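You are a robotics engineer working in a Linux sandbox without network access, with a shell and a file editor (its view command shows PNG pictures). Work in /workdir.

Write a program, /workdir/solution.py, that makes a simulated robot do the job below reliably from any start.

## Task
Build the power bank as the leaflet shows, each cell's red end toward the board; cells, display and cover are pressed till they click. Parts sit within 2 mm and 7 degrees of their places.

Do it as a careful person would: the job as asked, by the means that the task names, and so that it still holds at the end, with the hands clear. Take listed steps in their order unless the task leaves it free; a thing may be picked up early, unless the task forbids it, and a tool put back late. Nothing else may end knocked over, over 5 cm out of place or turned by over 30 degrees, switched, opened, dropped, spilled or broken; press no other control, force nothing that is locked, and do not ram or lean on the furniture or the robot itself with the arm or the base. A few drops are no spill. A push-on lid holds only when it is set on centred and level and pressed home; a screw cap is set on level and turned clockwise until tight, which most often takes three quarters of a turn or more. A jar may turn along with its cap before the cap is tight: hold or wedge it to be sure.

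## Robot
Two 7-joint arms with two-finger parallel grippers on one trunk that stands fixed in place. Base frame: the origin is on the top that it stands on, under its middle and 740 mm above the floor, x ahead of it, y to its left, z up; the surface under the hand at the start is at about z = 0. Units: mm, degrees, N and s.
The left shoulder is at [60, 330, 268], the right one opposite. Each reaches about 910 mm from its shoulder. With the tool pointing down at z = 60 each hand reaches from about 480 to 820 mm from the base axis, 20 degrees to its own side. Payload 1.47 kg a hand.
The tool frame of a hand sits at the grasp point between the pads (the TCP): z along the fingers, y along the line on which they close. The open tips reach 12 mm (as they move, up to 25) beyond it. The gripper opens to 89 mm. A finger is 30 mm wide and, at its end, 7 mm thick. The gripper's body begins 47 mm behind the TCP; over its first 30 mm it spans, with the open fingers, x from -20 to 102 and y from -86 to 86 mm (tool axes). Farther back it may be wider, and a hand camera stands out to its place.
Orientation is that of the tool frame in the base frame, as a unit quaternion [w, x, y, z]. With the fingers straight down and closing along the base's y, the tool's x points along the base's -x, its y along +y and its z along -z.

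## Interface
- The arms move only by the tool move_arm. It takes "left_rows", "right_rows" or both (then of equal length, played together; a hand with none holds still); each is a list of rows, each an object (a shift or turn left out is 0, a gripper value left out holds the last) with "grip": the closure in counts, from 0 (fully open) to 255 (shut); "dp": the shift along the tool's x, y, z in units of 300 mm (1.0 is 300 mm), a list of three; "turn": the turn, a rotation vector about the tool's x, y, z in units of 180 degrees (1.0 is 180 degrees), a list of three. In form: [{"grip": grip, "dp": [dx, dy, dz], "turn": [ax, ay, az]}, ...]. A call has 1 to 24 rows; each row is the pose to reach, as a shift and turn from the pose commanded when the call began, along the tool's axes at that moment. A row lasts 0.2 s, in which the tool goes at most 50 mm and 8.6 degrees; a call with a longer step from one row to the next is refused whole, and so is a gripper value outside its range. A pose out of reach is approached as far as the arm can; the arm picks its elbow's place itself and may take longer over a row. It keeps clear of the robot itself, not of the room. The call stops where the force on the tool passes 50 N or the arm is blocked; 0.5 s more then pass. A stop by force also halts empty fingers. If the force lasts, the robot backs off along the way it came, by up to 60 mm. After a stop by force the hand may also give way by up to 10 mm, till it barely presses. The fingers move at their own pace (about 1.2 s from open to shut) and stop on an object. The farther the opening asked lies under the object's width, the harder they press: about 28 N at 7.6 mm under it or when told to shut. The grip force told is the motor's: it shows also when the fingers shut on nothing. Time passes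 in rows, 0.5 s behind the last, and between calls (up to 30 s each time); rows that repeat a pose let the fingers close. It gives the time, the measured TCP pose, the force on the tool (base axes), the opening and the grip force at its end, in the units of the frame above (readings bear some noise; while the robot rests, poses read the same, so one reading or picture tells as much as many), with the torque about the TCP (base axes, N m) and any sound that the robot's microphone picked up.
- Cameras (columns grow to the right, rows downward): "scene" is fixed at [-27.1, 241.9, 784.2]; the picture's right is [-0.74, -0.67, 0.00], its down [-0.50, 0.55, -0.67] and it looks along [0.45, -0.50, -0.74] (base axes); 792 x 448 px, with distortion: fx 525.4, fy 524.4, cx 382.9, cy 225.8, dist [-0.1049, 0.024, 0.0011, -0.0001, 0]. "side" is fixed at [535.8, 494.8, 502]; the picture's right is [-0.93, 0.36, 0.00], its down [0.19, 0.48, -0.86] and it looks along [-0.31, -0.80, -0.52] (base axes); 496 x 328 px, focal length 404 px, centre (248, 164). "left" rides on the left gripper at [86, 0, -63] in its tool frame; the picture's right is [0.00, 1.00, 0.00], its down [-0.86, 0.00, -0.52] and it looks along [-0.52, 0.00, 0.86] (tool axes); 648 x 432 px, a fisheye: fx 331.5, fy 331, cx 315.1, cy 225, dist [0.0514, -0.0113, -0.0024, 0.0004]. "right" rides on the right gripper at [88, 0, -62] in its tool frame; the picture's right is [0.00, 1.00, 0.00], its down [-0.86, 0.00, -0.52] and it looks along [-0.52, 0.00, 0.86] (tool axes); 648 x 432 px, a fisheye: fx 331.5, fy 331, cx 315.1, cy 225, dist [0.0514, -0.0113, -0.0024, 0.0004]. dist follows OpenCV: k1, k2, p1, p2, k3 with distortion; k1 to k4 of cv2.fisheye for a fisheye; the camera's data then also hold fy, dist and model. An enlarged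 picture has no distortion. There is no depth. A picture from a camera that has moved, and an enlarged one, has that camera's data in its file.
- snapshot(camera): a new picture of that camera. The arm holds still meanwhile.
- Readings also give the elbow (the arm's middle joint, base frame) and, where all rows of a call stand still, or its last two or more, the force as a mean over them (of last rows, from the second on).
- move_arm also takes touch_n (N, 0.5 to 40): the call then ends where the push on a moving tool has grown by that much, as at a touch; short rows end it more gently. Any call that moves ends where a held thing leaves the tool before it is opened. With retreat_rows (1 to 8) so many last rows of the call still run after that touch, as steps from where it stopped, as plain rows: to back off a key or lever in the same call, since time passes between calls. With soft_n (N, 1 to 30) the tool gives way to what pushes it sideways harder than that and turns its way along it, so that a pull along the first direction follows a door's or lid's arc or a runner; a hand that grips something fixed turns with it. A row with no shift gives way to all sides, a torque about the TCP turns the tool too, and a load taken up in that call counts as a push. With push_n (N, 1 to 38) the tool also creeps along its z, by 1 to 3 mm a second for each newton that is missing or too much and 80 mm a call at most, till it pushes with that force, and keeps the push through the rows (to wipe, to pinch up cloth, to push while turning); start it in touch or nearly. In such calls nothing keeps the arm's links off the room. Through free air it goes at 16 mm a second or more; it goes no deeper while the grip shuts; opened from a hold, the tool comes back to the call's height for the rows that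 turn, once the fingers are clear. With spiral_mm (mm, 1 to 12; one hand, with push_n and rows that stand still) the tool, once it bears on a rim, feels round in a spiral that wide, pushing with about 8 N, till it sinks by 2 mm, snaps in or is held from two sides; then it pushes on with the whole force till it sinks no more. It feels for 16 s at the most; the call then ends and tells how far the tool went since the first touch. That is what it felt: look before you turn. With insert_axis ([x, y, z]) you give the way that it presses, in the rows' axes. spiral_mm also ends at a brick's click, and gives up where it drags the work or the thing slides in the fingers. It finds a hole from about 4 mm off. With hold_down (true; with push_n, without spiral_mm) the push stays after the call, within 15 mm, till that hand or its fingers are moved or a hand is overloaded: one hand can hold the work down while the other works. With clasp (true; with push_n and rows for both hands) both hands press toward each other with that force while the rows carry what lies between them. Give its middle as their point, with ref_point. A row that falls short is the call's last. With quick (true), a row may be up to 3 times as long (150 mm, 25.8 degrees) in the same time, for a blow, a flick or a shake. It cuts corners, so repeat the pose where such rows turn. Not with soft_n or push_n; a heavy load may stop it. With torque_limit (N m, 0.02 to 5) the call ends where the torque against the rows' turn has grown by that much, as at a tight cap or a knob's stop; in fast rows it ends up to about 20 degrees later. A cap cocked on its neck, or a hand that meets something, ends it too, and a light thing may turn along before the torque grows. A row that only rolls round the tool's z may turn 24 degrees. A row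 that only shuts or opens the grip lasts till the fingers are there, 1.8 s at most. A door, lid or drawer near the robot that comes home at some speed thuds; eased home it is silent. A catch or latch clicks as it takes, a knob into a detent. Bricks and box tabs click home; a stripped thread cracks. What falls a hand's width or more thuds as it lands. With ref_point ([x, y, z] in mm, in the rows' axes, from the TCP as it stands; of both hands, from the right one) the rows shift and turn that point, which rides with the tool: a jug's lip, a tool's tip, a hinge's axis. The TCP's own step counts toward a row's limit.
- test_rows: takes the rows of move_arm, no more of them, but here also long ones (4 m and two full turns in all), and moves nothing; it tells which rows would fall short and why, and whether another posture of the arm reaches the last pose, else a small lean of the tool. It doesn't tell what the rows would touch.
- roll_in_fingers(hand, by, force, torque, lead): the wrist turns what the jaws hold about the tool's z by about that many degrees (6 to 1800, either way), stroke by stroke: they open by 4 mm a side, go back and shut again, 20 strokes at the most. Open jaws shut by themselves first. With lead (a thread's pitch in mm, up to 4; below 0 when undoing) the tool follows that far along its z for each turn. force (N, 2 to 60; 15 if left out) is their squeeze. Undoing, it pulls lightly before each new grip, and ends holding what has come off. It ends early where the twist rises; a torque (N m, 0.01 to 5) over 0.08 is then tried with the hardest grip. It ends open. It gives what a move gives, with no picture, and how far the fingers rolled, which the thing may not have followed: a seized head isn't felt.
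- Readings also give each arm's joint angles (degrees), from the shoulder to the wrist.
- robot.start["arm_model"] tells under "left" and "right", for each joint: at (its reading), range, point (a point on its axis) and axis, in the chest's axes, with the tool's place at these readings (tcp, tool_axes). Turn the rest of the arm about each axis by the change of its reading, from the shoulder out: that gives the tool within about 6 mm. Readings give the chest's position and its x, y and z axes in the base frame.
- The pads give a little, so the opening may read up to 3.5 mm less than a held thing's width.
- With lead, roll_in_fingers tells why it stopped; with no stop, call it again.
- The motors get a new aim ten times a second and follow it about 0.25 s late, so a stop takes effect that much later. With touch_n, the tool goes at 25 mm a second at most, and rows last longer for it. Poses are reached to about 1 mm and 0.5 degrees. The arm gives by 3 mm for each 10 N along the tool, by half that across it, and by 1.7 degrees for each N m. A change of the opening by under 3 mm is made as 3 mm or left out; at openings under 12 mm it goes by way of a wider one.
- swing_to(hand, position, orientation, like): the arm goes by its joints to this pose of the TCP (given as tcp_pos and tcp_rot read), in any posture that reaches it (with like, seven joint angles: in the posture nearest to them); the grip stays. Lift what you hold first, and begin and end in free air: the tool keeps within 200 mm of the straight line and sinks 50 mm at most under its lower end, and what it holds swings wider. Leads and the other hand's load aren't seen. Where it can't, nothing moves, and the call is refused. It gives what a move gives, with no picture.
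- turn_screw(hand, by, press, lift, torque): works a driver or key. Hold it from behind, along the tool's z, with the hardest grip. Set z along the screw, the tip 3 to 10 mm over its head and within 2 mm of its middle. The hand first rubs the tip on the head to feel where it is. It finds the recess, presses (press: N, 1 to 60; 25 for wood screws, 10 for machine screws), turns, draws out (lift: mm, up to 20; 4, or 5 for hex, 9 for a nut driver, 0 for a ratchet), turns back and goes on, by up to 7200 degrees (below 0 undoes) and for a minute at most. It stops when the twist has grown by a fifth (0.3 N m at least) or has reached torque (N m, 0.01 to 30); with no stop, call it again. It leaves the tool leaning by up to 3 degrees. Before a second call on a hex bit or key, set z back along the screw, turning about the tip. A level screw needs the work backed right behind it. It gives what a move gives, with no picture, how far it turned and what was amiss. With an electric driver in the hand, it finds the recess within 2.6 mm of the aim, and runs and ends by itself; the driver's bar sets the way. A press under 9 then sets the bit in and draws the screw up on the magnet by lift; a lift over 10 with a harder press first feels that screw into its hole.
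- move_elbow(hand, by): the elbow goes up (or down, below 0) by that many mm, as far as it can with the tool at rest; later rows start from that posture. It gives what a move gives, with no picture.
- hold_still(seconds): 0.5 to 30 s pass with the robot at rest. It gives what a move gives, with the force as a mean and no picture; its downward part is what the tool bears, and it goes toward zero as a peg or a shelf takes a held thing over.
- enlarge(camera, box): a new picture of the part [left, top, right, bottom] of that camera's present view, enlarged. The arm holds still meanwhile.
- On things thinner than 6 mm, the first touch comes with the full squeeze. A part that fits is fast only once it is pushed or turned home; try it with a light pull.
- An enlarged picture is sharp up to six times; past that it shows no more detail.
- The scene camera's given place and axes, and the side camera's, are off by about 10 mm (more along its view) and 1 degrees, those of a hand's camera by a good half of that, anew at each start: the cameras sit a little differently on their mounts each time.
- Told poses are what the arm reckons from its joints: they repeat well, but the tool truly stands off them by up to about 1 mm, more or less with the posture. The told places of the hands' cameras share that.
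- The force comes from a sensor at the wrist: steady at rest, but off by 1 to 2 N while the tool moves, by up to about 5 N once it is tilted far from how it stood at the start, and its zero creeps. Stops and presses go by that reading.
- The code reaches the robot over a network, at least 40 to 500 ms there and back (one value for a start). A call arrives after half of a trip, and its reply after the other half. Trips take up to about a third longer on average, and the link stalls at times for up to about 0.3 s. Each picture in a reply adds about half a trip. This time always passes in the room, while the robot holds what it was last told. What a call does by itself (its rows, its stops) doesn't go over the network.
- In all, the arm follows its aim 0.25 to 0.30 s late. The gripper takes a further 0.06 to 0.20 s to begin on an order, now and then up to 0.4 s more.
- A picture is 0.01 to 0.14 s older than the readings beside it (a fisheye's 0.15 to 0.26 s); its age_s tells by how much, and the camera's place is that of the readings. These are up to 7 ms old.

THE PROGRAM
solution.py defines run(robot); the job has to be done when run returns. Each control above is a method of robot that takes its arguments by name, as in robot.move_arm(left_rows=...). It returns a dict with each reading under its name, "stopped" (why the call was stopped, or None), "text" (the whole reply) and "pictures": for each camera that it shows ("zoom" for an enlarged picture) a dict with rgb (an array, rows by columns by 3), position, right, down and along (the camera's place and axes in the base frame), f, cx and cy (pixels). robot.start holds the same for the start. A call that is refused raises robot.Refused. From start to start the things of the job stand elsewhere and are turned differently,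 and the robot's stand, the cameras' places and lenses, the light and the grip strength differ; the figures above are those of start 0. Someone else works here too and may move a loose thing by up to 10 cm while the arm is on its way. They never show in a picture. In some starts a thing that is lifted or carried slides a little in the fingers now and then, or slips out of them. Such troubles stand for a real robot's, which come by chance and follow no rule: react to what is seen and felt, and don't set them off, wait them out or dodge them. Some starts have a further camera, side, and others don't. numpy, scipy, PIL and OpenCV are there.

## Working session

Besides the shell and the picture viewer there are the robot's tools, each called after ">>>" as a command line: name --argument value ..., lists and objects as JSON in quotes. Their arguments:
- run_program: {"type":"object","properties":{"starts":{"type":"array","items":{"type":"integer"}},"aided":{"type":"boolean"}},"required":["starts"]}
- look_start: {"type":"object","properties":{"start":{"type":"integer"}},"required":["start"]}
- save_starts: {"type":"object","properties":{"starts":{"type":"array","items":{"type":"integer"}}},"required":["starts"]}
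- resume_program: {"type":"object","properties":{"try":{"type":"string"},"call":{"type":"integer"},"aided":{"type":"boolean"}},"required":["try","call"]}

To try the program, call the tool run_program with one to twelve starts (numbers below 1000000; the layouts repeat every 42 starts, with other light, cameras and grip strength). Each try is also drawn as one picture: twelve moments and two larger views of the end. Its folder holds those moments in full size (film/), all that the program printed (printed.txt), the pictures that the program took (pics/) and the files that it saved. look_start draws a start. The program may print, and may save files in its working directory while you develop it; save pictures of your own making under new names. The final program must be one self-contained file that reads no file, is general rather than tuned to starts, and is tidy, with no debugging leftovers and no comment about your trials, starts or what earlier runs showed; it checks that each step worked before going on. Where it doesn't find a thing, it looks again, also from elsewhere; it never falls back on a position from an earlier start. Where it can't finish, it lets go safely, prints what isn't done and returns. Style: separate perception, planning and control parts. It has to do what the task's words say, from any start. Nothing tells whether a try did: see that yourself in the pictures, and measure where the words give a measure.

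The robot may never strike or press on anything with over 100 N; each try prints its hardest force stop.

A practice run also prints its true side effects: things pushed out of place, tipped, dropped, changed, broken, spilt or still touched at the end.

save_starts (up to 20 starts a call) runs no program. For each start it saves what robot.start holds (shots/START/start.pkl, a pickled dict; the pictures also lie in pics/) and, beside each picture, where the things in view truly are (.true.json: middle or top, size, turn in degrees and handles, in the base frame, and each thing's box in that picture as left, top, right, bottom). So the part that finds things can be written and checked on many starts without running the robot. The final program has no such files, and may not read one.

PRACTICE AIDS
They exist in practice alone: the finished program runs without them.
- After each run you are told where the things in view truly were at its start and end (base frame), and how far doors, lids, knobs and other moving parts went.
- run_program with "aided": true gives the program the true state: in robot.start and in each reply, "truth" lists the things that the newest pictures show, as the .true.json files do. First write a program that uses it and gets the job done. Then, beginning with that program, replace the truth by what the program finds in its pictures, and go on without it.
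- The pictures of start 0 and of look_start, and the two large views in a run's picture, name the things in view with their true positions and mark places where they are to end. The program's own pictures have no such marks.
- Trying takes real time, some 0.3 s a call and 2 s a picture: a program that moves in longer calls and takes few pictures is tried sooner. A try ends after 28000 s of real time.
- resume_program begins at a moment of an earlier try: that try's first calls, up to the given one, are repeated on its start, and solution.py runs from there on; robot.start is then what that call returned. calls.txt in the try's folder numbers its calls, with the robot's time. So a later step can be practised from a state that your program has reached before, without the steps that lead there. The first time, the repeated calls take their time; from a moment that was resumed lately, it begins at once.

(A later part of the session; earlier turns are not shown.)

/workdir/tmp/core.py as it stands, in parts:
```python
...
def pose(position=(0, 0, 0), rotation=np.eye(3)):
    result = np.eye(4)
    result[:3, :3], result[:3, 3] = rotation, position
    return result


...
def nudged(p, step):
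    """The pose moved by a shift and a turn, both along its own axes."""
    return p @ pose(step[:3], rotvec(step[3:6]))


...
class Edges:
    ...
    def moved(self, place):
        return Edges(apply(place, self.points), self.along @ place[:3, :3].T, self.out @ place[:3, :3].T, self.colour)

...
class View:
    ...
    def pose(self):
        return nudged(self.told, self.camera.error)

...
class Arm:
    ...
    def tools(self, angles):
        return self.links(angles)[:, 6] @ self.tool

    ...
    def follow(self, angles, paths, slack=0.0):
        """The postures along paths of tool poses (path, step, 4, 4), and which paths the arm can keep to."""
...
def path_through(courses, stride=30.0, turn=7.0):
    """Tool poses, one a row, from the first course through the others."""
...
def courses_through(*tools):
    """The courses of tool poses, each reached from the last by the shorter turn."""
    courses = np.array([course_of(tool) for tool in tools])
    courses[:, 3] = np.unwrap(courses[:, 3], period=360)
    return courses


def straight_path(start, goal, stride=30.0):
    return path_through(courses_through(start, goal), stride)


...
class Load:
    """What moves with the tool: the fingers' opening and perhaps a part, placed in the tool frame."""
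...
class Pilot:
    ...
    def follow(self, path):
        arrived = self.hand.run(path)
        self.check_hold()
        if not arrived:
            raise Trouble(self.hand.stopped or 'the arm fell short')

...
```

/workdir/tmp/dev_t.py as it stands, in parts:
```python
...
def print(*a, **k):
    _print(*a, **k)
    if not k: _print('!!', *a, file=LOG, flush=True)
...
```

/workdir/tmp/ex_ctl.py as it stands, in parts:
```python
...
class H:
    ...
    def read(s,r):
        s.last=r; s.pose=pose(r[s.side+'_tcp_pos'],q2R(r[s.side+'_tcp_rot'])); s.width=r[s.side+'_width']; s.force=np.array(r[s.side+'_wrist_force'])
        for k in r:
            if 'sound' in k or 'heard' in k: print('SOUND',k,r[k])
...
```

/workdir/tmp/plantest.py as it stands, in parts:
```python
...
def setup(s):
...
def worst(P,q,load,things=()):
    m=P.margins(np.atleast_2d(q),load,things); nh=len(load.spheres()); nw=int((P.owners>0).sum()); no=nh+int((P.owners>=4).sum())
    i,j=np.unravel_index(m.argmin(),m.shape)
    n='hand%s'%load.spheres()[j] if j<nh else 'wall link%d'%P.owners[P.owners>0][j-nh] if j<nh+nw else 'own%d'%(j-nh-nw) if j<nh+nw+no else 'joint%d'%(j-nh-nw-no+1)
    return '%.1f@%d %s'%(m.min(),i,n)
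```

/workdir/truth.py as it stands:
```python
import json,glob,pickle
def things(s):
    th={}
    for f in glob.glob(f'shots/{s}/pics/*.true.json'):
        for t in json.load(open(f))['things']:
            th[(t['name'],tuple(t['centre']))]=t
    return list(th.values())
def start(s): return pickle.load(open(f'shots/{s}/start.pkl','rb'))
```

```bash
cd /workdir && grep -v "hold_still\|^  fit" runs/035_start29/log.txt | cut -c1-170 | head -120
```

```text
  #3 move_arm 0 {}  [ 296.8 -404.5  285.4] w 88.8 F [-0.1  0.1 -0.1]    
  #4 move_arm 10 {}  [ 297.3 -309.   289.8] w 88.8 F [-0.5  0.   0.3]   [-32 -55  23 145  19  88  93] 
  #5 move_arm 10 {}  [ 299.9 -213.2  294.1] w 88.8 F [-0.4 -0.5 -0.4]   [ -8 -48  24 141  17  84  50] 
  #6 move_arm 10 {}  [ 300.3 -118.6  298.6] w 88.8 F [ 0.2 -0.3 -0.3]   [ 12 -34  23 134  13  79   4] 
  #7 move_arm 3 {}  [300.3 -89.6 300.5] w 88.8 F [-0.6 -0.1  0.4]    
> sweep
  snapshot p2 (300.1 -89.7 300.6 | -179.9 -0.1 45.1)
< sweep 1.4s leaflet 0.00 None
  #11 move_arm 10 {}  [247.9 -86.  196.4] w 88.8 F [ 0.3 -1.1  0.1]   [  1 -32  53 139  12  74  62] 
  #12 move_arm 10 {}  [196.5 -83.7  92.8] w 88.8 F [ 1.1 -2.3  0.3]   [-24 -44  93 137  24  76 128] 
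  #15 move_arm 6 {}  [ 231.7 -113.4   98.3] w 88.8 F [ 0.4 -1.   0.1]    
  #18 move_arm 5 {}  [ 225.9 -161.8   96.6] w 88.8 F [-0.5  0.8  0.1]    
  #21 move_arm 10 {}  [303.8 -81.8 135.1] w 88.8 F [-0.4  0.2  0.3]   [  2 -20  41 149  23  49   7] 
  #22 move_arm 4 {}  [334.8 -50.5 149.5] w 88.8 F [ 0.  -0.4  0.1]    
  #23 swing_to 0 {}  [335.  -50.   99.8] w 88.8 F [-0.7  0.1  0.2]   [ 68  -3 -22 143  -2  39   1] [ 66.  -3. -20. 143.  -1.  39.   1.]
  #24 move_arm 10 {}  [ 171.5 -113.    93.8] w 88.8 F [ 0.7 -0.9 -1.6]   [ 67 -29  22 170 -29  47 117] 
  #25 move_arm 1 {}  [ 153.9 -118.6   93.2] w 88.8 F [ 0.4 -1.  -1.8]    
!! board: there is no clear way
  #28 move_arm 10 {}  [192.6 -90.   92.2] w 88.8 F [ 0.6 -2.3 -0.3]   [ 50  -2  23 144 -16  66 157] 
  #29 move_arm 2 {}  [199.5 -85.3  91.6] w 88.8 F [ 1.  -1.9 -0.6]    
  #32 move_arm 6 {}  [ 233.9 -114.8   98.3] w 88.8 F [ 0.3 -0.4  0.1]    
  #35 move_arm 10 {}  [302.  -71.3 132. ] w 88.8 F [ 0.  -0.4  0.4]   [ 43  -9   4 142   0  54  33] 
  #36 move_arm 5 {}  [334.4 -49.7 150.2] w 88.8 F [-0.1 -0.4  0.2]    
  #37 swing_to 0 {}  [334.9 -50.   99.8] w 88.8 F [-0.3 -0.5 -0.1]   [ -7  -4  52 143   5  39  -4] [ -5.  -4.  50. 143.   5.  39.  -3.]
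  #38 move_arm 10 {}  [ 259.8 -132.    97. ] w 88.8 F [-0.1  0.5  0.2]   [ -1 -31  42 162  42  50  31] 
  #39 move_arm 4 {}  [ 227.6 -164.2   95. ] w 88.8 F [-0.8  0.3  0. ]    
  #42 move_arm 10 {}  [304.4 -82.3 134.3] w 88.8 F [-0.8 -0.5 -0.3]   [ -1 -22  44 149  26  49   6] 
  #43 move_arm 4 {}  [335.4 -50.3 150.2] w 88.8 F [ 0.1 -0.4 -0.3]    
  #44 swing_to 0 {}  [335.2 -50.5  99.8] w 88.8 F [-0.2  0.   0. ]   [ 65  -3 -19 143  -2  39   1] [ 66.  -3. -20. 143.  -1.  39.   1.]
  #45 move_arm 10 {}  [ 173.4 -113.7   93.5] w 88.8 F [ 0.4 -1.1 -1.3]   [ 66 -29  21 170 -29  47 117] 
  #46 move_arm 1 {}  [ 157.6 -120.5   91.8] w 88.8 F [ 0.6 -1.1 -1.7]    
!! board: there is no clear way
  #49 move_arm 10 {}  [192.7 -89.9  91.7] w 88.8 F [ 0.5 -2.1 -0.3]   [ 50  -2  23 144 -16  66 158] 
  #50 move_arm 2 {}  [199.8 -84.6  92.8] w 88.8 F [ 1.  -2.1 -0.2]    
  #53 move_arm 6 {}  [ 233.7 -114.5   97.6] w 88.8 F [ 0.1 -0.8  0.4]    
  #56 move_arm 10 {}  [301.9 -71.9 131.9] w 88.8 F [ 0.  -0.4  0.4]   [ 43  -9   4 142   0  53  34] 
  #57 move_arm 5 {}  [334.3 -49.9 150. ] w 88.8 F [-0.5 -0.3  0.1]    
  #58 swing_to 0 {}  [334.9 -49.9  99.5] w 88.8 F [-0.5 -0.2  0. ]   [ -6  -4  52 143   4  39  -3] [ -5.  -4.  50. 143.   5.  39.  -3.]
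  #59 move_arm 10 {}  [ 258.5 -131.1   97.4] w 88.8 F [-0.8  0.4 -0.1]   [  0 -31  42 162  42  50  31] 
  #60 move_arm 4 {}  [ 228.7 -163.9   95. ] w 88.8 F [-0.4  0.6  0. ]    
  #63 move_arm 10 {}  [305.  -83.4 134.2] w 88.8 F [-0.3 -0.2 -0.5]   [ -1 -21  44 149  25  50   6] 
  #64 move_arm 4 {}  [335.  -49.5 149.9] w 88.8 F [-0.4 -0.3  0. ]    
  #65 swing_to 0 {}  [334.6 -50.1  99.8] w 88.8 F [-0.2  0.   0.1]   [ 63  -3 -17 143  -1  39   1] [ 66.  -3. -20. 143.  -1.  39.   1.]
  #66 move_arm 10 {}  [ 173.4 -113.6   92.6] w 88.8 F [ 0.1 -1.4 -1.6]   [ 67 -29  21 170 -30  47 118] 
  #67 move_arm 1 {}  [ 157.9 -119.5   92. ] w 88.8 F [-0.2 -1.7 -1.9]    
!! board: there is no clear way
  #70 move_arm 10 {}  [192.7 -89.6  92. ] w 88.8 F [ 0.8 -1.9 -0.3]   [ 51  -2  22 144 -16  66 158] 
  #71 move_arm 2 {}  [198.7 -85.7  91.8] w 88.8 F [ 0.9 -2.6 -0.1]    
  #74 move_arm 6 {}  [ 233.8 -114.8   98. ] w 88.8 F [ 0.3 -1.3  0.6]    
  #77 move_arm 10 {}  [301.4 -71.8 132.7] w 88.8 F [-0.2 -0.5  0.5]   [ 43  -9   4 142   0  54  34] 
  #78 move_arm 5 {}  [334.8 -49.9 150.1] w 88.8 F [ 0.   0.1 -0.3]    
  #79 swing_to 0 {}  [334.8 -49.4  99.7] w 88.8 F [-0.2 -0.1  0.2]   [ -7  -4  53 143   5  39  -4] [ -5.  -4.  50. 143.   5.  39.  -3.]
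  #80 move_arm 10 {}  [ 258.2 -131.9   96.7] w 88.8 F [-0.5  0.9  0.3]   [ -1 -31  42 163  42  50  30] 
  #81 move_arm 4 {}  [ 228.3 -164.    95.6] w 88.8 F [-0.8  0.7  0.2]    
  #84 move_arm 10 {}  [304.8 -83.  133.7] w 88.8 F [-0.3 -0.3  0.2]   [  0 -21  43 149  25  49   6] 
  #85 move_arm 4 {}  [335.6 -49.7 151. ] w 88.8 F [-0.5  0.1  0.1]    
  #86 swing_to 0 {}  [335.4 -50.1  99.9] w 88.8 F [-0.6 -0.3  0. ]   [ 64  -3 -19 144  -1  39   1] [ 66.  -3. -20. 143.  -1.  39.   1.]
  #87 move_arm 10 {}  [ 173.2 -114.3   93.5] w 88.8 F [ 0.2 -1.4 -1.3]   [ 67 -29  22 170 -29  48 117] 
  #88 move_arm 1 {}  [ 156.9 -119.6   91.9] w 88.8 F [ 0.4 -1.5 -1.2]    
!! board: there is no clear way
  #91 move_arm 10 {}  [192.1 -91.1  91.7] w 88.8 F [ 0.6 -2.4 -0.1]   [ 50  -2  23 144 -16  66 158] 
  #92 move_arm 2 {}  [199.9 -85.2  92.5] w 88.8 F [ 1.  -2.7  0.3]    
  #95 move_arm 6 {}  [ 233.7 -114.7   97.2] w 88.8 F [ 0.3 -1.2  0.7]    
  #98 move_arm 10 {}  [301.9 -71.6 133.2] w 88.8 F [-0.1 -0.3  0.7]   [ 43  -9   4 142   0  54  34] 
  #99 move_arm 5 {}  [334.5 -50.2 149.5] w 88.8 F [ 0.1  0.1 -0.1]    
  #100 swing_to 0 {}  [335.2 -50.   99.7] w 88.8 F [-0.5 -0.5  0.7]   [ -6  -4  52 143   5  39  -3] [ -5.  -4.  50. 143.   5.  39.  -3.]
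  #101 move_arm 10 {}  [ 258.2 -131.9   96.6] w 88.8 F [-0.3  0.6  0.1]   [ -1 -31  43 163  43  50  30] 
  #102 move_arm 4 {}  [ 229.  -164.3   96. ] w 88.8 F [-0.6  0.5  0.3]    
  #105 move_arm 10 {}  [304.7 -83.1 134.4] w 88.8 F [-0.6  0.   0.1]   [  0 -21  43 149  25  49   6] 
  #106 move_arm 4 {}  [334.8 -49.4 150.4] w 88.8 F [-0.3  0.   0.1]    
  #107 swing_to 0 {}  [335.4 -49.6 100.1] w 88.8 F [-0.1 -0.2  0.5]   [ 65  -3 -20 143  -1  39   1] [ 66.  -3. -20. 143.  -1.  39.   1.]
  #108 move_arm 10 {}  [ 173.4 -114.6   92.6] w 88.8 F [ 0.3 -1.3 -1.1]   [ 66 -29  22 170 -29  47 117] 
  #109 move_arm 1 {}  [ 156.8 -119.6   92.2] w 88.8 F [ 0.5 -1.3 -1.1]    
!! board: there is no clear way
  #112 move_arm 10 {}  [192.3 -89.8  92. ] w 88.8 F [ 1.  -2.4  0. ]   [ 51  -2  22 144 -16  66 158] 
  #113 move_arm 2 {}  [199.2 -85.7  92. ] w 88.8 F [ 1.1 -2.4  0.3]    
  #116 move_arm 10 {}  [ 163.5 -114.3   92. ] w 88.8 F [ 0.  -1.5 -0.8]   [ 64 -25  26 166 -24  51 131] 
  #117 move_arm 2 {}  [ 157.4 -119.9   92.5] w 88.8 F [ 0.7 -1.1 -0.7]    
!! board: there is no clear way
  #120 move_arm 10 {}  [192.3 -89.8  92.2] w 88.8 F [ 0.6 -1.9  0. ]   [ 49  -2  24 144 -16  67 158] 
  #121 move_arm 2 {}  [198.3 -84.9  91.8] w 88.8 F [ 0.4 -2.   0.6]    
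  #124 move_arm 6 {}  [ 233.8 -114.6   97.5] w 88.8 F [ 0.3 -0.8  1.2]    
  #127 move_arm 10 {}  [301.5 -71.3 132.6] w 88.8 F [-0.5 -0.8  0.8]   [ 42  -9   5 142   0  53  34] 
  #128 move_arm 5 {}  [335.3 -51.1 149.7] w 88.8 F [-0.5  0.   0.4]    
  #129 swing_to 0 {}  [335.1 -50.  100.3] w 88.8 F [-0.6  0.   0.9]   [ -6  -4  52 143   5  40  -4] [ -5.  -4.  50. 143.   5.  39.  -3.]
  #130 move_arm 10 {}  [ 258.6 -131.3   96.2] w 88.8 F [-0.9  0.5  0.6]   [ -1 -31  43 163  43  50  30] 
  #131 move_arm 4 {}  [ 227.3 -163.6   95.3] w 88.8 F [-0.8  0.4  0.4]    
  #134 move_arm 10 {}  [304.9 -83.4 135. ] w 88.8 F [-0.6 -0.2  0.7]   [ -1 -21  43 149  25  50   6] 
  #135 move_arm 4 {}  [335.1 -49.8 149.9] w 88.8 F [-0.6 -0.6  0.1]    
  #136 swing_to 0 {}  [334.8 -50.2 100.1] w 88.8 F [-0.3  0.1  0.7]   [ 63  -3 -18 143  -1  39   1] [ 66.  -3. -20. 143.  -1.  39.   1.]
  #137 move_arm 10 {}  [ 173.4 -114.2   92.9] w 88.8 F [ 0.2 -1.  -0.9]   [ 67 -29  22 170 -30  47 118] 
  #138 move_arm 1 {}  [ 156.8 -119.9   91.7] w 88.8 F [ 0.2 -1.5 -1.1]    
!! board: there is no clear way
  #141 move_arm 10 {}  [192.5 -89.8  91.9] w 88.8 F [ 0.2 -2.2  0.3]   [ 51  -2  22 144 -16  67 158] 
  #142 move_arm 2 {}  [198.4 -85.6  91.8] w 88.8 F [ 0.7 -2.2 -0.1]    
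  #145 move_arm 6 {}  [ 234.1 -114.7   98.2] w 88.8 F [ 0.5 -0.5  0.9]    
  #148 move_arm 10 {}  [301.4 -70.7 132.3] w 88.8 F [ 0.4 -1.   0.9]   [ 43  -9   4 142   0  53  35] 
  #149 move_arm 5 {}  [335.2 -49.4 150.1] w 88.8 F [-0.8 -0.4  0.2]    
  #150 swing_to 0 {}  [334.7 -49.5 100. ] w 88.8 F [-0.4 -0.1  0.8]   [ -8  -4  53 143   5  40  -4] [ -5.  -4.  50. 143.   5.  39.  -3.]
  #151 move_arm 10 {}  [ 258.8 -131.7   96.9] w 88.8 F [-0.6  0.   0.1]   [ -1 -31  42 163  42  50  30] 
  #152 move_arm 4 {}  [ 228.7 -164.3   95.4] w 88.8 F [-1.   0.7  0.5]    
  #155 move_arm 10 {}  [304.3 -82.4 133.9] w 88.8 F [-0.5  0.   0.8]   [  0 -21  44 149  25  49   7] 
  #156 move_arm 4 {}  [335.3 -50.1 149.6] w 88.8 F [-0.2 -0.2  0.5]    
  #157 swing_to 0 {}  [334.9 -50.1  99.9] w 88.8 F [-0.3 -0.5  0.7]   [ 66  -3 -21 143  -2  39   1] [ 66.  -3. -20. 143.  -1.  39.   1.]
  #158 move_arm 10 {}  [ 173.5 -113.4   92.8] w 88.8 F [ 0.7 -1.3 -1. ]   [ 66 -29  22 170 -29  47 117] 
  #159 move_arm 1 {}  [ 156.9 -120.2   92.3] w 88.8 F [ 0.1 -1.6 -0.9]    
!! board: there is no clear way
  #162 move_arm 10 {}  [191.9 -90.1  91.7] w 88.8 F [ 0.3 -2.   0.1]   [ 52  -2  22 144 -16  66 158] 
  #163 move_arm 2 {}  [199.5 -85.1  92.3] w 88.8 F [ 0.6 -2.1  0.4]    
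  #166 move_arm 6 {}  [ 233.6 -115.2   97.7] w 88.8 F [ 0.2 -1.1  1. ]    
  #169 move_arm 10 {}  [302.1 -70.8 132.7] w 88.8 F [-0.2 -0.8  0.5]   [ 44  -9   4 142   0  54  34] 
  #170 move_arm 5 {}  [334.  -50.4 149.5] w 88.8 F [-0.1 -0.6  0.6]    
  #171 swing_to 0 {}  [335.  -50.1 100. ] w 88.8 F [-0.5  0.3  0.5]   [ -7  -4  52 143   5  39  -3] [ -5.  -4.  50. 143.   5.  39.  -3.]
  #172 move_arm 10 {}  [ 259.  -131.8   97.1] w 88.8 F [-1.2  0.3  0.2]   [  0 -31  42 162  42  50  31] 
  #173 move_arm 4 {}  [ 228.2 -164.2   95.4] w 88.8 F [-0.8  1.2  1. ]    
  #176 move_arm 10 {}  [304.6 -82.5 134.3] w 88.8 F [0.  0.  1.1]   [ -1 -21  44 149  25  50   6] 
  #177 move_arm 4 {}  [334.8 -50.2 149.2] w 88.8 F [-0.3 -0.1  0.5]    
  #178 swing_to 0 {}  [335.1 -49.7  99.6] w 88.8 F [-0.5  0.   0.5]   [ 64  -2 -19 143  -1  40   1] [ 66.  -3. -20. 143.  -1.  39.   1.]
  #179 move_arm 10 {}  [ 173.2 -114.1   92.3] w 88.8 F [ 0.2 -0.8 -0.6]   [ 66 -29  23 170 -29  47 118] 
  #180 move_arm 1 {}  [ 156.6 -120.2   91.9] w 88.8 F [ 0.2 -1.5 -1. ]    
```

```bash
cd /workdir && n=$(grep -n "!! cell: stopped in row 5" runs/035_start25/log.txt | cut -d: -f1); sed -n "$((n-25)),$((n+45))p" runs/035_start25/log.txt | grep -v "hold_still\|^  fit" | cut -c1-200
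```

```text
rests_on cell [ 1.3  0.2  8.3 -0.  -1.1 -0.4] True
< place 1.9s 
rests_on cell [ 1.3  0.2  8.3 -0.  -1.1 -0.4] True
> press_home cell(292.8 -88.0 21.3 | -0.4 0.5 156.4)
  #178 move_arm 1 {} grip 255 [273.4 -90.3  90.3] w 0.0 F [ 0.2 -0.4 -0.8]    
  #179 move_arm 4 {}  [292.6 -87.8  65.4] w 0.0 F [-0.3  0.  -0.5]    
  #180 move_arm 2 {}  [292.5 -88.3  56.4] w 0.0 F [-0.1  0.  -0.2]    
  #181 move_arm 13 {'touch_n': 15}  [293.5 -86.5  46.6] w 0.0 F [-0.2  0.3  0.8] snap stopped in row 13 (right hand): the force on the tool change [  49   -4   -3  157   -4   25 -107] 
  #182 move_arm 3 {}  [292.4 -89.   65. ] w 0.0 F [-0.2 -0.1 -0.5]    
< press_home 0.3s 
> fetch cell
> plan cell(255.7 -420.5 8.2 | 0.0 -0.0 -106.9)
< plan 0.2s cost 12 open 29.4 swing False (256.3 -418.6 30.9 | 180.0 20.0 73.1)
  #183 move_arm 1 {} grip 171 [292.5 -89.   64.8] w 28.8 F [-0.1 -0.2 -0.6]    
  #184 move_arm 10 {}  [ 348.2 -248.7   79.4] w 28.8 F [ 0.1 -0.1 -0.3]   [ 24 -18  -9 164  -7  33 -65] 
  #185 move_arm 10 {}  [ 278.3 -379.4   84.4] w 28.8 F [-0.3  0.  -0.4]   [  9 -31  -7 171 -30  51 -49] 
  #186 move_arm 1 {}  [ 262.6 -400.2   82.2] w 28.8 F [-0.2  0.  -0.3]    
> plan cell(254.5 -420.4 9.3 | 0.0 -0.0 -106.9)
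< plan 0.4s cost 8 open 29.4 swing False (257.2 -421.2 29.5 | -172.0 0.0 73.1)
  #189 move_arm 6 {}  [ 260.3 -414.4   70.6] w 28.8 F [ 0.1 -0.2 -0.4]  stopped in row 5 (right hand): the arm was blocked (forearm   
!! cell: stopped in row 5 (right hand): the arm was blocked (forearm on something outside); the commanded pose is now the measured one
> review
  #190 move_arm 1 {} grip 0 [ 259.4 -415.1   70.3] w 88.4 F [-0.1 -0.3 -0.3]    
  #191 move_arm 4 {}  [ 267.8 -404.7  109.5] w 88.4 F [-0.1 -0.1 -0.6]    
< review 0.5s 
> fetch cell
> plan cell(254.3 -420.5 8.9 | 0.0 0.0 -106.9)
< plan 0.6s cost 12 open 29.4 swing False (254.8 -418.6 31.6 | 180.0 20.0 73.1)
  #194 move_arm 1 {} grip 171 [ 267.9 -404.6  109.2] w 29.1 F [ 0.  -0.3 -0.7]    
  #195 move_arm 5 {}  [ 260.8 -400.8   83.4] w 29.1 F [ 0.  -0.1 -0.5]    
> plan cell(254.3 -420.3 9.4 | 0.0 0.0 -106.9)
< plan 0.2s cost 11 open 29.4 swing False (259.4 -413.4 29.6 | -172.0 -0.0 73.1)
  #198 move_arm 6 {}  [ 262.8 -413.4   66.2] w 29.1 F [-0.4 -0.1 -0.6]  stopped in row 6 (right hand): the arm was blocked (forearm   
!! cell: stopped in row 6 (right hand): the arm was blocked (forearm on something outside); the commanded pose is now the measured one
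> review
  #199 move_arm 1 {} grip 0 [ 262.6 -413.3   66. ] w 88.4 F [-0.4 -0.3 -0.6]    
  #200 move_arm 2 {}  [ 263.8 -402.4  109.2] w 88.4 F [ 0.  -0.2 -0.6]    
< review 0.3s 
> fetch cell
> plan cell(254.6 -420.3 9.0 | 0.0 0.0 -106.9)
< plan 0.2s cost 12 open 29.4 swing False (255.1 -418.4 31.6 | 180.0 20.0 73.1)
  #203 move_arm 1 {} grip 171 [ 263.9 -402.5  108.9] w 28.8 F [-0.1  0.  -0.7]    
  #204 move_arm 4 {}  [ 260.6 -399.4   83.9] w 28.8 F [-0.4 -0.5 -0.3]    
> plan cell(254.5 -420.3 9.1 | -0.0 0.0 -106.9)
< plan 0.2s cost 12 open 29.4 swing False (255.1 -418.4 31.8 | -180.0 20.0 73.1)
  #207 move_arm 4 {}  [ 257.4 -411.6   52.3] w 28.8 F [-0.3 -0.4 -0.5]    
  #208 move_arm 9 {'touch_n': 4.0}  [ 254.5 -418.5   31.9] w 28.8 F [-0.1 -0.4 -0.2]   [-17 -22   5 178 -36  31 -53] 
  #209 move_arm 1 {} grip 228 [ 254.5 -418.4   31.9] w 18.0 F [-0.2 -0.4 -0.5]    
  #210 move_arm 3 {}  [ 254.6 -418.2   53.4] w 18.0 F [-0.3 -0.3 -0.8]    
< fetch 0.5s 
> place cell
  #211 move_arm 10 {}  [ 244.5 -191.2   69.7] w 18.0 F [ 0.1 -0.5 -1.1]   [ 13 -22  23 165  17  49   6] 
  #212 move_arm 7 {}  [239.4 -41.   63.3] w 18.0 F [-0.7  0.2 -1.1]    
```

```bash
cd /workdir && ls runs/035_start25; grep -n "^ *18[5-9]\b\|^ *19[78]\b" runs/035_start25/calls.txt | cut -c1-300; cat tmp/plantest.py | head -40; grep -l "blocked" runs/0[23]*/log.txt; grep -h "!!.*blocked" runs/0[23]*/log.txt | cut -c1-120 | sort | uniq -c
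```

```text
calls.txt
film
film.png
fits.pkl
log.txt
pics
printed.txt
solution.py
185:185 250.8 s move_arm
186:186 251.7 s move_arm
187:187 252.8 s hold_still
188:188 252.9 s enlarge
189:189 255.7 s move_arm
197:197 266.7 s enlarge
198:198 269.9 s move_arm
import sys,time; sys.path.insert(0,'.'); sys.path.insert(0,'tmp')
from full import *
from truth import things as tth, start
np.set_printoptions(precision=1,suppress=True,linewidth=200)
def tp(t):
    c=np.array(t['centre']); 
    if 'cell' not in t['name']: c[2]=t['foot_top_z'][0]
    else: c[2]=max(c[2],9.2)
    return pose(c,rot('z',t['yaw']))
SH={'purple cell':CELL,'power bank case':CASE,'power bank cover':COVER,'charger board':BOARD,'charge display':DISPLAY,'power bank leaflet':LEAFLET}
def setup(s):
    d=start(s); arm=Arm(d,'right'); room=Room(arm.shoulder,Arm(d,'left').shoulder); T={}
    for t in tth(s):
        if t['name'] in SH:
            p=tp(t)
            if t['name'] in('power bank case','power bank cover'): p[2,3]=t['centre'][2]-6.8
            T.setdefault(SH[t['name']].name,[]).append(Thing(SH[t['name']],p))
    room.leaflet=T['leaflet'][0]
    return d,Planner(arm,room),T
def worst(P,q,load,things=()):
    m=P.margins(np.atleast_2d(q),load,things); nh=len(load.spheres()); nw=int((P.owners>0).sum()); no=nh+int((P.owners>=4).sum())
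    i,j=np.unravel_index(m.argmin(),m.shape)
    n='hand%s'%load.spheres()[j] if j<nh else 'wall link%d'%P.owners[P.owners>0][j-nh] if j<nh+nw else 'own%d'%(j-nh-nw) if j<nh+nw+no else 'joint%d'%(j-nh-nw-no+1)
    return '%.1f@%d %s'%(m.min(),i,n)
runs/024_start6/log.txt
runs/027_start6/log.txt
runs/027_start9/log.txt
runs/030_start12/log.txt
runs/035_start25/log.txt
      3 !! board: stopped in row 24 (right hand): the arm was blocked (forearm on something outside); the commanded pose is now 
      1 !! board: stopped in row 4 (right hand): the arm was blocked (forearm on something outside); the commanded pose is now t
      5 !! cell: stopped in row 2 (right hand): the arm was blocked (upper arm on something outside); the commanded pose is now 
      3 !! cell: stopped in row 3 (right hand): the arm was blocked (upper arm on something outside); the commanded pose is now 
      2 !! cell: stopped in row 5 (right hand): the arm was blocked (forearm on something outside); the commanded pose is now th
      1 !! cell: stopped in row 6 (right hand): the arm was blocked (forearm on something outside); the commanded pose is now th
      1 !! cell: stopped in row 6 (right hand): the arm was blocked; the commanded pose is now the measured one
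```

```bash
cd /workdir && for r in 024_start6 027_start6 027_start9 030_start12; do echo == $r; grep -B4 "!!.*blocked" runs/$r/log.txt | grep "^  #" | grep -v hold_still | cut -c1-175 | head -8; done; cat > tmp/w6.py <<'EOF'
from plantest import *
d,P,T=setup(25); arm=P.arm
def E(x,y,z,a,b,c): return pose((x,y,z),Rotation.from_euler('xyz',(a,b,c),degrees=True).as_matrix())
def show(q,tag):
    links=arm.links(q[None]); moved=links[:,P.owners]
    c=(np.einsum('nsab,sb->nsa',moved[...,:3,:3],P.centres)+moved[...,:3,3])[0]
    print(tag,q.round(0),worst(P,q,Load(29)))
    for o,ci,r in zip(P.owners,c,P.radii):
        if o>=2: print('   ',o,ci.round(0),r,'to wall %.0f'%(ci[1]-r+500), 'z low %.0f'%(ci[2]-r))
q=np.array([9,-31,-7,171,-30,51,-49.])
hover=nudged(E(256.3,-418.6,30.9,180,20,73.1),(0,0,-55,0,0,0))
q=arm.follow(q,straight_path(arm.tools(q[None])[0],hover,5)[None])[0][0,-1]; show(q,'hover')
g=E(257.2,-421.2,29.5,-172,0,73.1)
path=path_through(courses_through(hover,*[nudged(g,(0,0,-b,0,0,0)) for b in (37,22)]),12.0)
qs=arm.follow(q,path[None])[0][0]
for p,x in zip(path,qs): print(p[:3,3],x.round(0),worst(P,x,Load(29)))
show(qs[4],'contact')
EOF
cd /workdir && OMP_NUM_THREADS=1 PYTHONDONTWRITEBYTECODE=1 python3 -c "import sys; sys.path.insert(0,'tmp'); exec(open('tmp/w6.py').read())"
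```

```text
== 024_start6
  #29 move_arm 20 {}  [334.3 -49.7 100.5] w 88.8 F [-0.1  0.1 -0.2]   [ 24  -3  22 144   2  39  -1] 
  #30 swing_to 0 {}  [335.1 -49.5  99.9] w 88.8 F [ 0.   0.3 -0.3]   [-35 -14  81 143  21  42 -16] [-36. -16.  82. 142.  24.  42. -18.]
  #31 move_arm 24 {}  [ 235.5 -138.5  105.1] w 88.8 F [-0.5  0.3 -0.1]  stopped in row 24 (right hand): the arm was blocked (forearm [  32  -44   32  175   14   37 -133] 
  #54 move_arm 20 {}  [335.4 -49.6  99.9] w 88.8 F [ 0.   0.2 -0.2]   [ 23  -3  23 143   1  39  -1] 
  #55 swing_to 0 {}  [334.4 -49.9  99.8] w 88.8 F [ 0.1  0.2 -0.1]   [-35 -14  81 142  21  42 -16] [-36. -16.  82. 142.  24.  42. -18.]
  #56 move_arm 24 {}  [ 235.5 -139.3  104.6] w 88.8 F [-0.2  0.2  0. ]  stopped in row 24 (right hand): the arm was blocked (forearm [  32  -44   32  175   15   37 -134] 
  #79 move_arm 20 {}  [334.5 -50.7 101.1] w 88.8 F [ 0.2  0.2 -0.2]   [ 22  -3  24 143   2  39  -2] 
  #80 swing_to 0 {}  [335. -50. 100.] w 88.8 F [ 0.4  0.3 -0.1]   [-35 -14  81 142  21  42 -16] [-36. -16.  82. 142.  24.  42. -18.]
== 027_start6
  #297 move_arm 9 {}  [ 246.2 -158.8   65.1] w 0.0 F [ 0.4  0.7 -0.3]   [  40  -26    4  172    2   32 -140] 
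  #298 move_arm 2 {}  [ 246.3 -158.7   56.3] w 0.0 F [0.5 0.6 0. ]    
  #299 move_arm 13 {'touch_n': 15}  [ 246.8 -158.4   45.7] w 0.0 F [0.  0.3 1.5] snap stopped in row 12 (right hand): the force on the tool change [  40  -20    4  173    1   
  #300 move_arm 5 {}  [ 241.3 -160.8   79.1] w 0.0 F [ 0.6  0.6 -0.3]  stopped in row 5 (right hand): the arm was blocked (forearm   
== 027_start9
  #261 move_arm 2 {}  [  75.6 -202.2   61.9] w 18.4 F [-0.2  0.3 -0.8]  stopped in row 2 (right hand): the arm was blocked (upper ar  
  #262 move_arm 2 {}  [  75.5 -204.    63.2] w 18.4 F [-0.3  0.3 -0.8]  stopped in row 2 (right hand): the arm was blocked (upper ar  
  #263 move_arm 2 {}  [  74.8 -206.8   63.6] w 18.4 F [-0.4  0.2 -0.5]  stopped in row 2 (right hand): the arm was blocked (upper ar  
  #264 move_arm 2 {}  [  74.7 -208.8   64.8] w 18.4 F [-0.2  0.4 -0.5]  stopped in row 2 (right hand): the arm was blocked (upper ar  
  #265 move_arm 2 {}  [  74.1 -211.    65.3] w 18.4 F [-0.4  0.2 -0.7]  stopped in row 2 (right hand): the arm was blocked (upper ar  
  #266 move_arm 10 {}  [  75.4 -212.5   66.3] w 18.4 F [-0.3  0.2 -0.7]  stopped in row 3 (right hand): the arm was blocked (upper ar [ 70 -30  35 172   7  65 -44] 
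  #267 move_arm 10 {}  [  77.6 -212.5   66.9] w 18.4 F [-0.4  0.3 -0.5]  stopped in row 3 (right hand): the arm was blocked (upper ar [ 69 -30  34 172   6  65 -44] 
  #268 move_arm 10 {}  [  81.6 -210.4   68.2] w 18.4 F [-0.6  0.4 -0.9]  stopped in row 3 (right hand): the arm was blocked (upper ar [ 68 -31  34 172   6  65 -44] 
== 030_start12
  #151 move_arm 6 {}  [ 263.5 -319.3   61.8] w 28.8 F [ 0.  -0.3 -0.1]  stopped in row 6 (right hand): the arm was blocked; the comm  
hover [  5. -36. -10. 174. -33.  52. -53.] 2.4@0 wall link3
    2 [ -60. -343.  452.] 52.0 to wall 105 z low 400
    2 [ -69. -351.  535.] 52.0 to wall 97 z low 483
    3 [ -72. -421.  529.] 52.0 to wall 27 z low 477
    3 [  18. -418.  506.] 52.0 to wall 30 z low 454
    3 [  79. -373.  482.] 52.0 to wall 75 z low 430
    4 [ 126. -350.  432.] 46.0 to wall 104 z low 386
    4 [ 185. -378.  389.] 44.0 to wall 78 z low 345
    4 [ 228. -375.  340.] 42.0 to wall 83 z low 298
    5 [ 216. -344.  331.] 42.0 to wall 114 z low 289
    5 [ 250. -335.  313.] 46.0 to wall 119 z low 267
    5 [ 286. -320.  315.] 46.0 to wall 134 z low 269
    5 [ 281. -338.  263.] 42.0 to wall 120 z low 221
[ 261.8 -400.6   82.6] [  5. -36. -10. 174. -33.  52. -53.] 2.4@0 wall link3
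[ 261.9 -406.1   78.5] [  4. -36. -16. 174. -32.  50. -59.] -3.5@0 wall link3
[ 261.9 -411.6   74.4] [  3. -34. -21. 173. -30.  48. -66.] -12.2@0 wall link3
[ 262.  -417.2   70.3] [  3. -32. -27. 171. -27.  47. -73.] -21.0@0 wall link3
[ 262.1 -422.7   66.1] [  4. -30. -33. 170. -24.  47. -80.] -30.1@0 wall link3
[ 261.1 -422.4   58.7] [  4. -28. -34. 170. -24.  44. -80.] -30.1@0 wall link3
[ 260.1 -422.1   51.3] [  4. -26. -35. 171. -24.  42. -80.] -30.1@0 wall link3
contact [  4. -30. -33. 170. -24.  47. -80.] -30.1@0 wall link3
    2 [ -41. -343.  463.] 52.0 to wall 105 z low 411
    2 [ -45. -366.  544.] 52.0 to wall 82 z low 492
    3 [ -73. -427.  526.] 52.0 to wall 21 z low 474
    3 [  11. -453.  496.] 52.0 to wall -5 z low 444
    3 [  84. -430.  476.] 52.0 to wall 18 z low 424
    4 [ 136. -416.  427.] 46.0 to wall 38 z low 381
    4 [ 175. -455.  371.] 44.0 to wall 1 z low 327
    4 [ 216. -459.  321.] 42.0 to wall -1 z low 279
    5 [ 220. -424.  321.] 42.0 to wall 34 z low 279
    5 [ 256. -428.  306.] 46.0 to wall 26 z low 260
    5 [ 295. -433.  311.] 46.0 to wall 21 z low 265
    5 [ 288. -430.  257.] 42.0 to wall 28 z low 215
```

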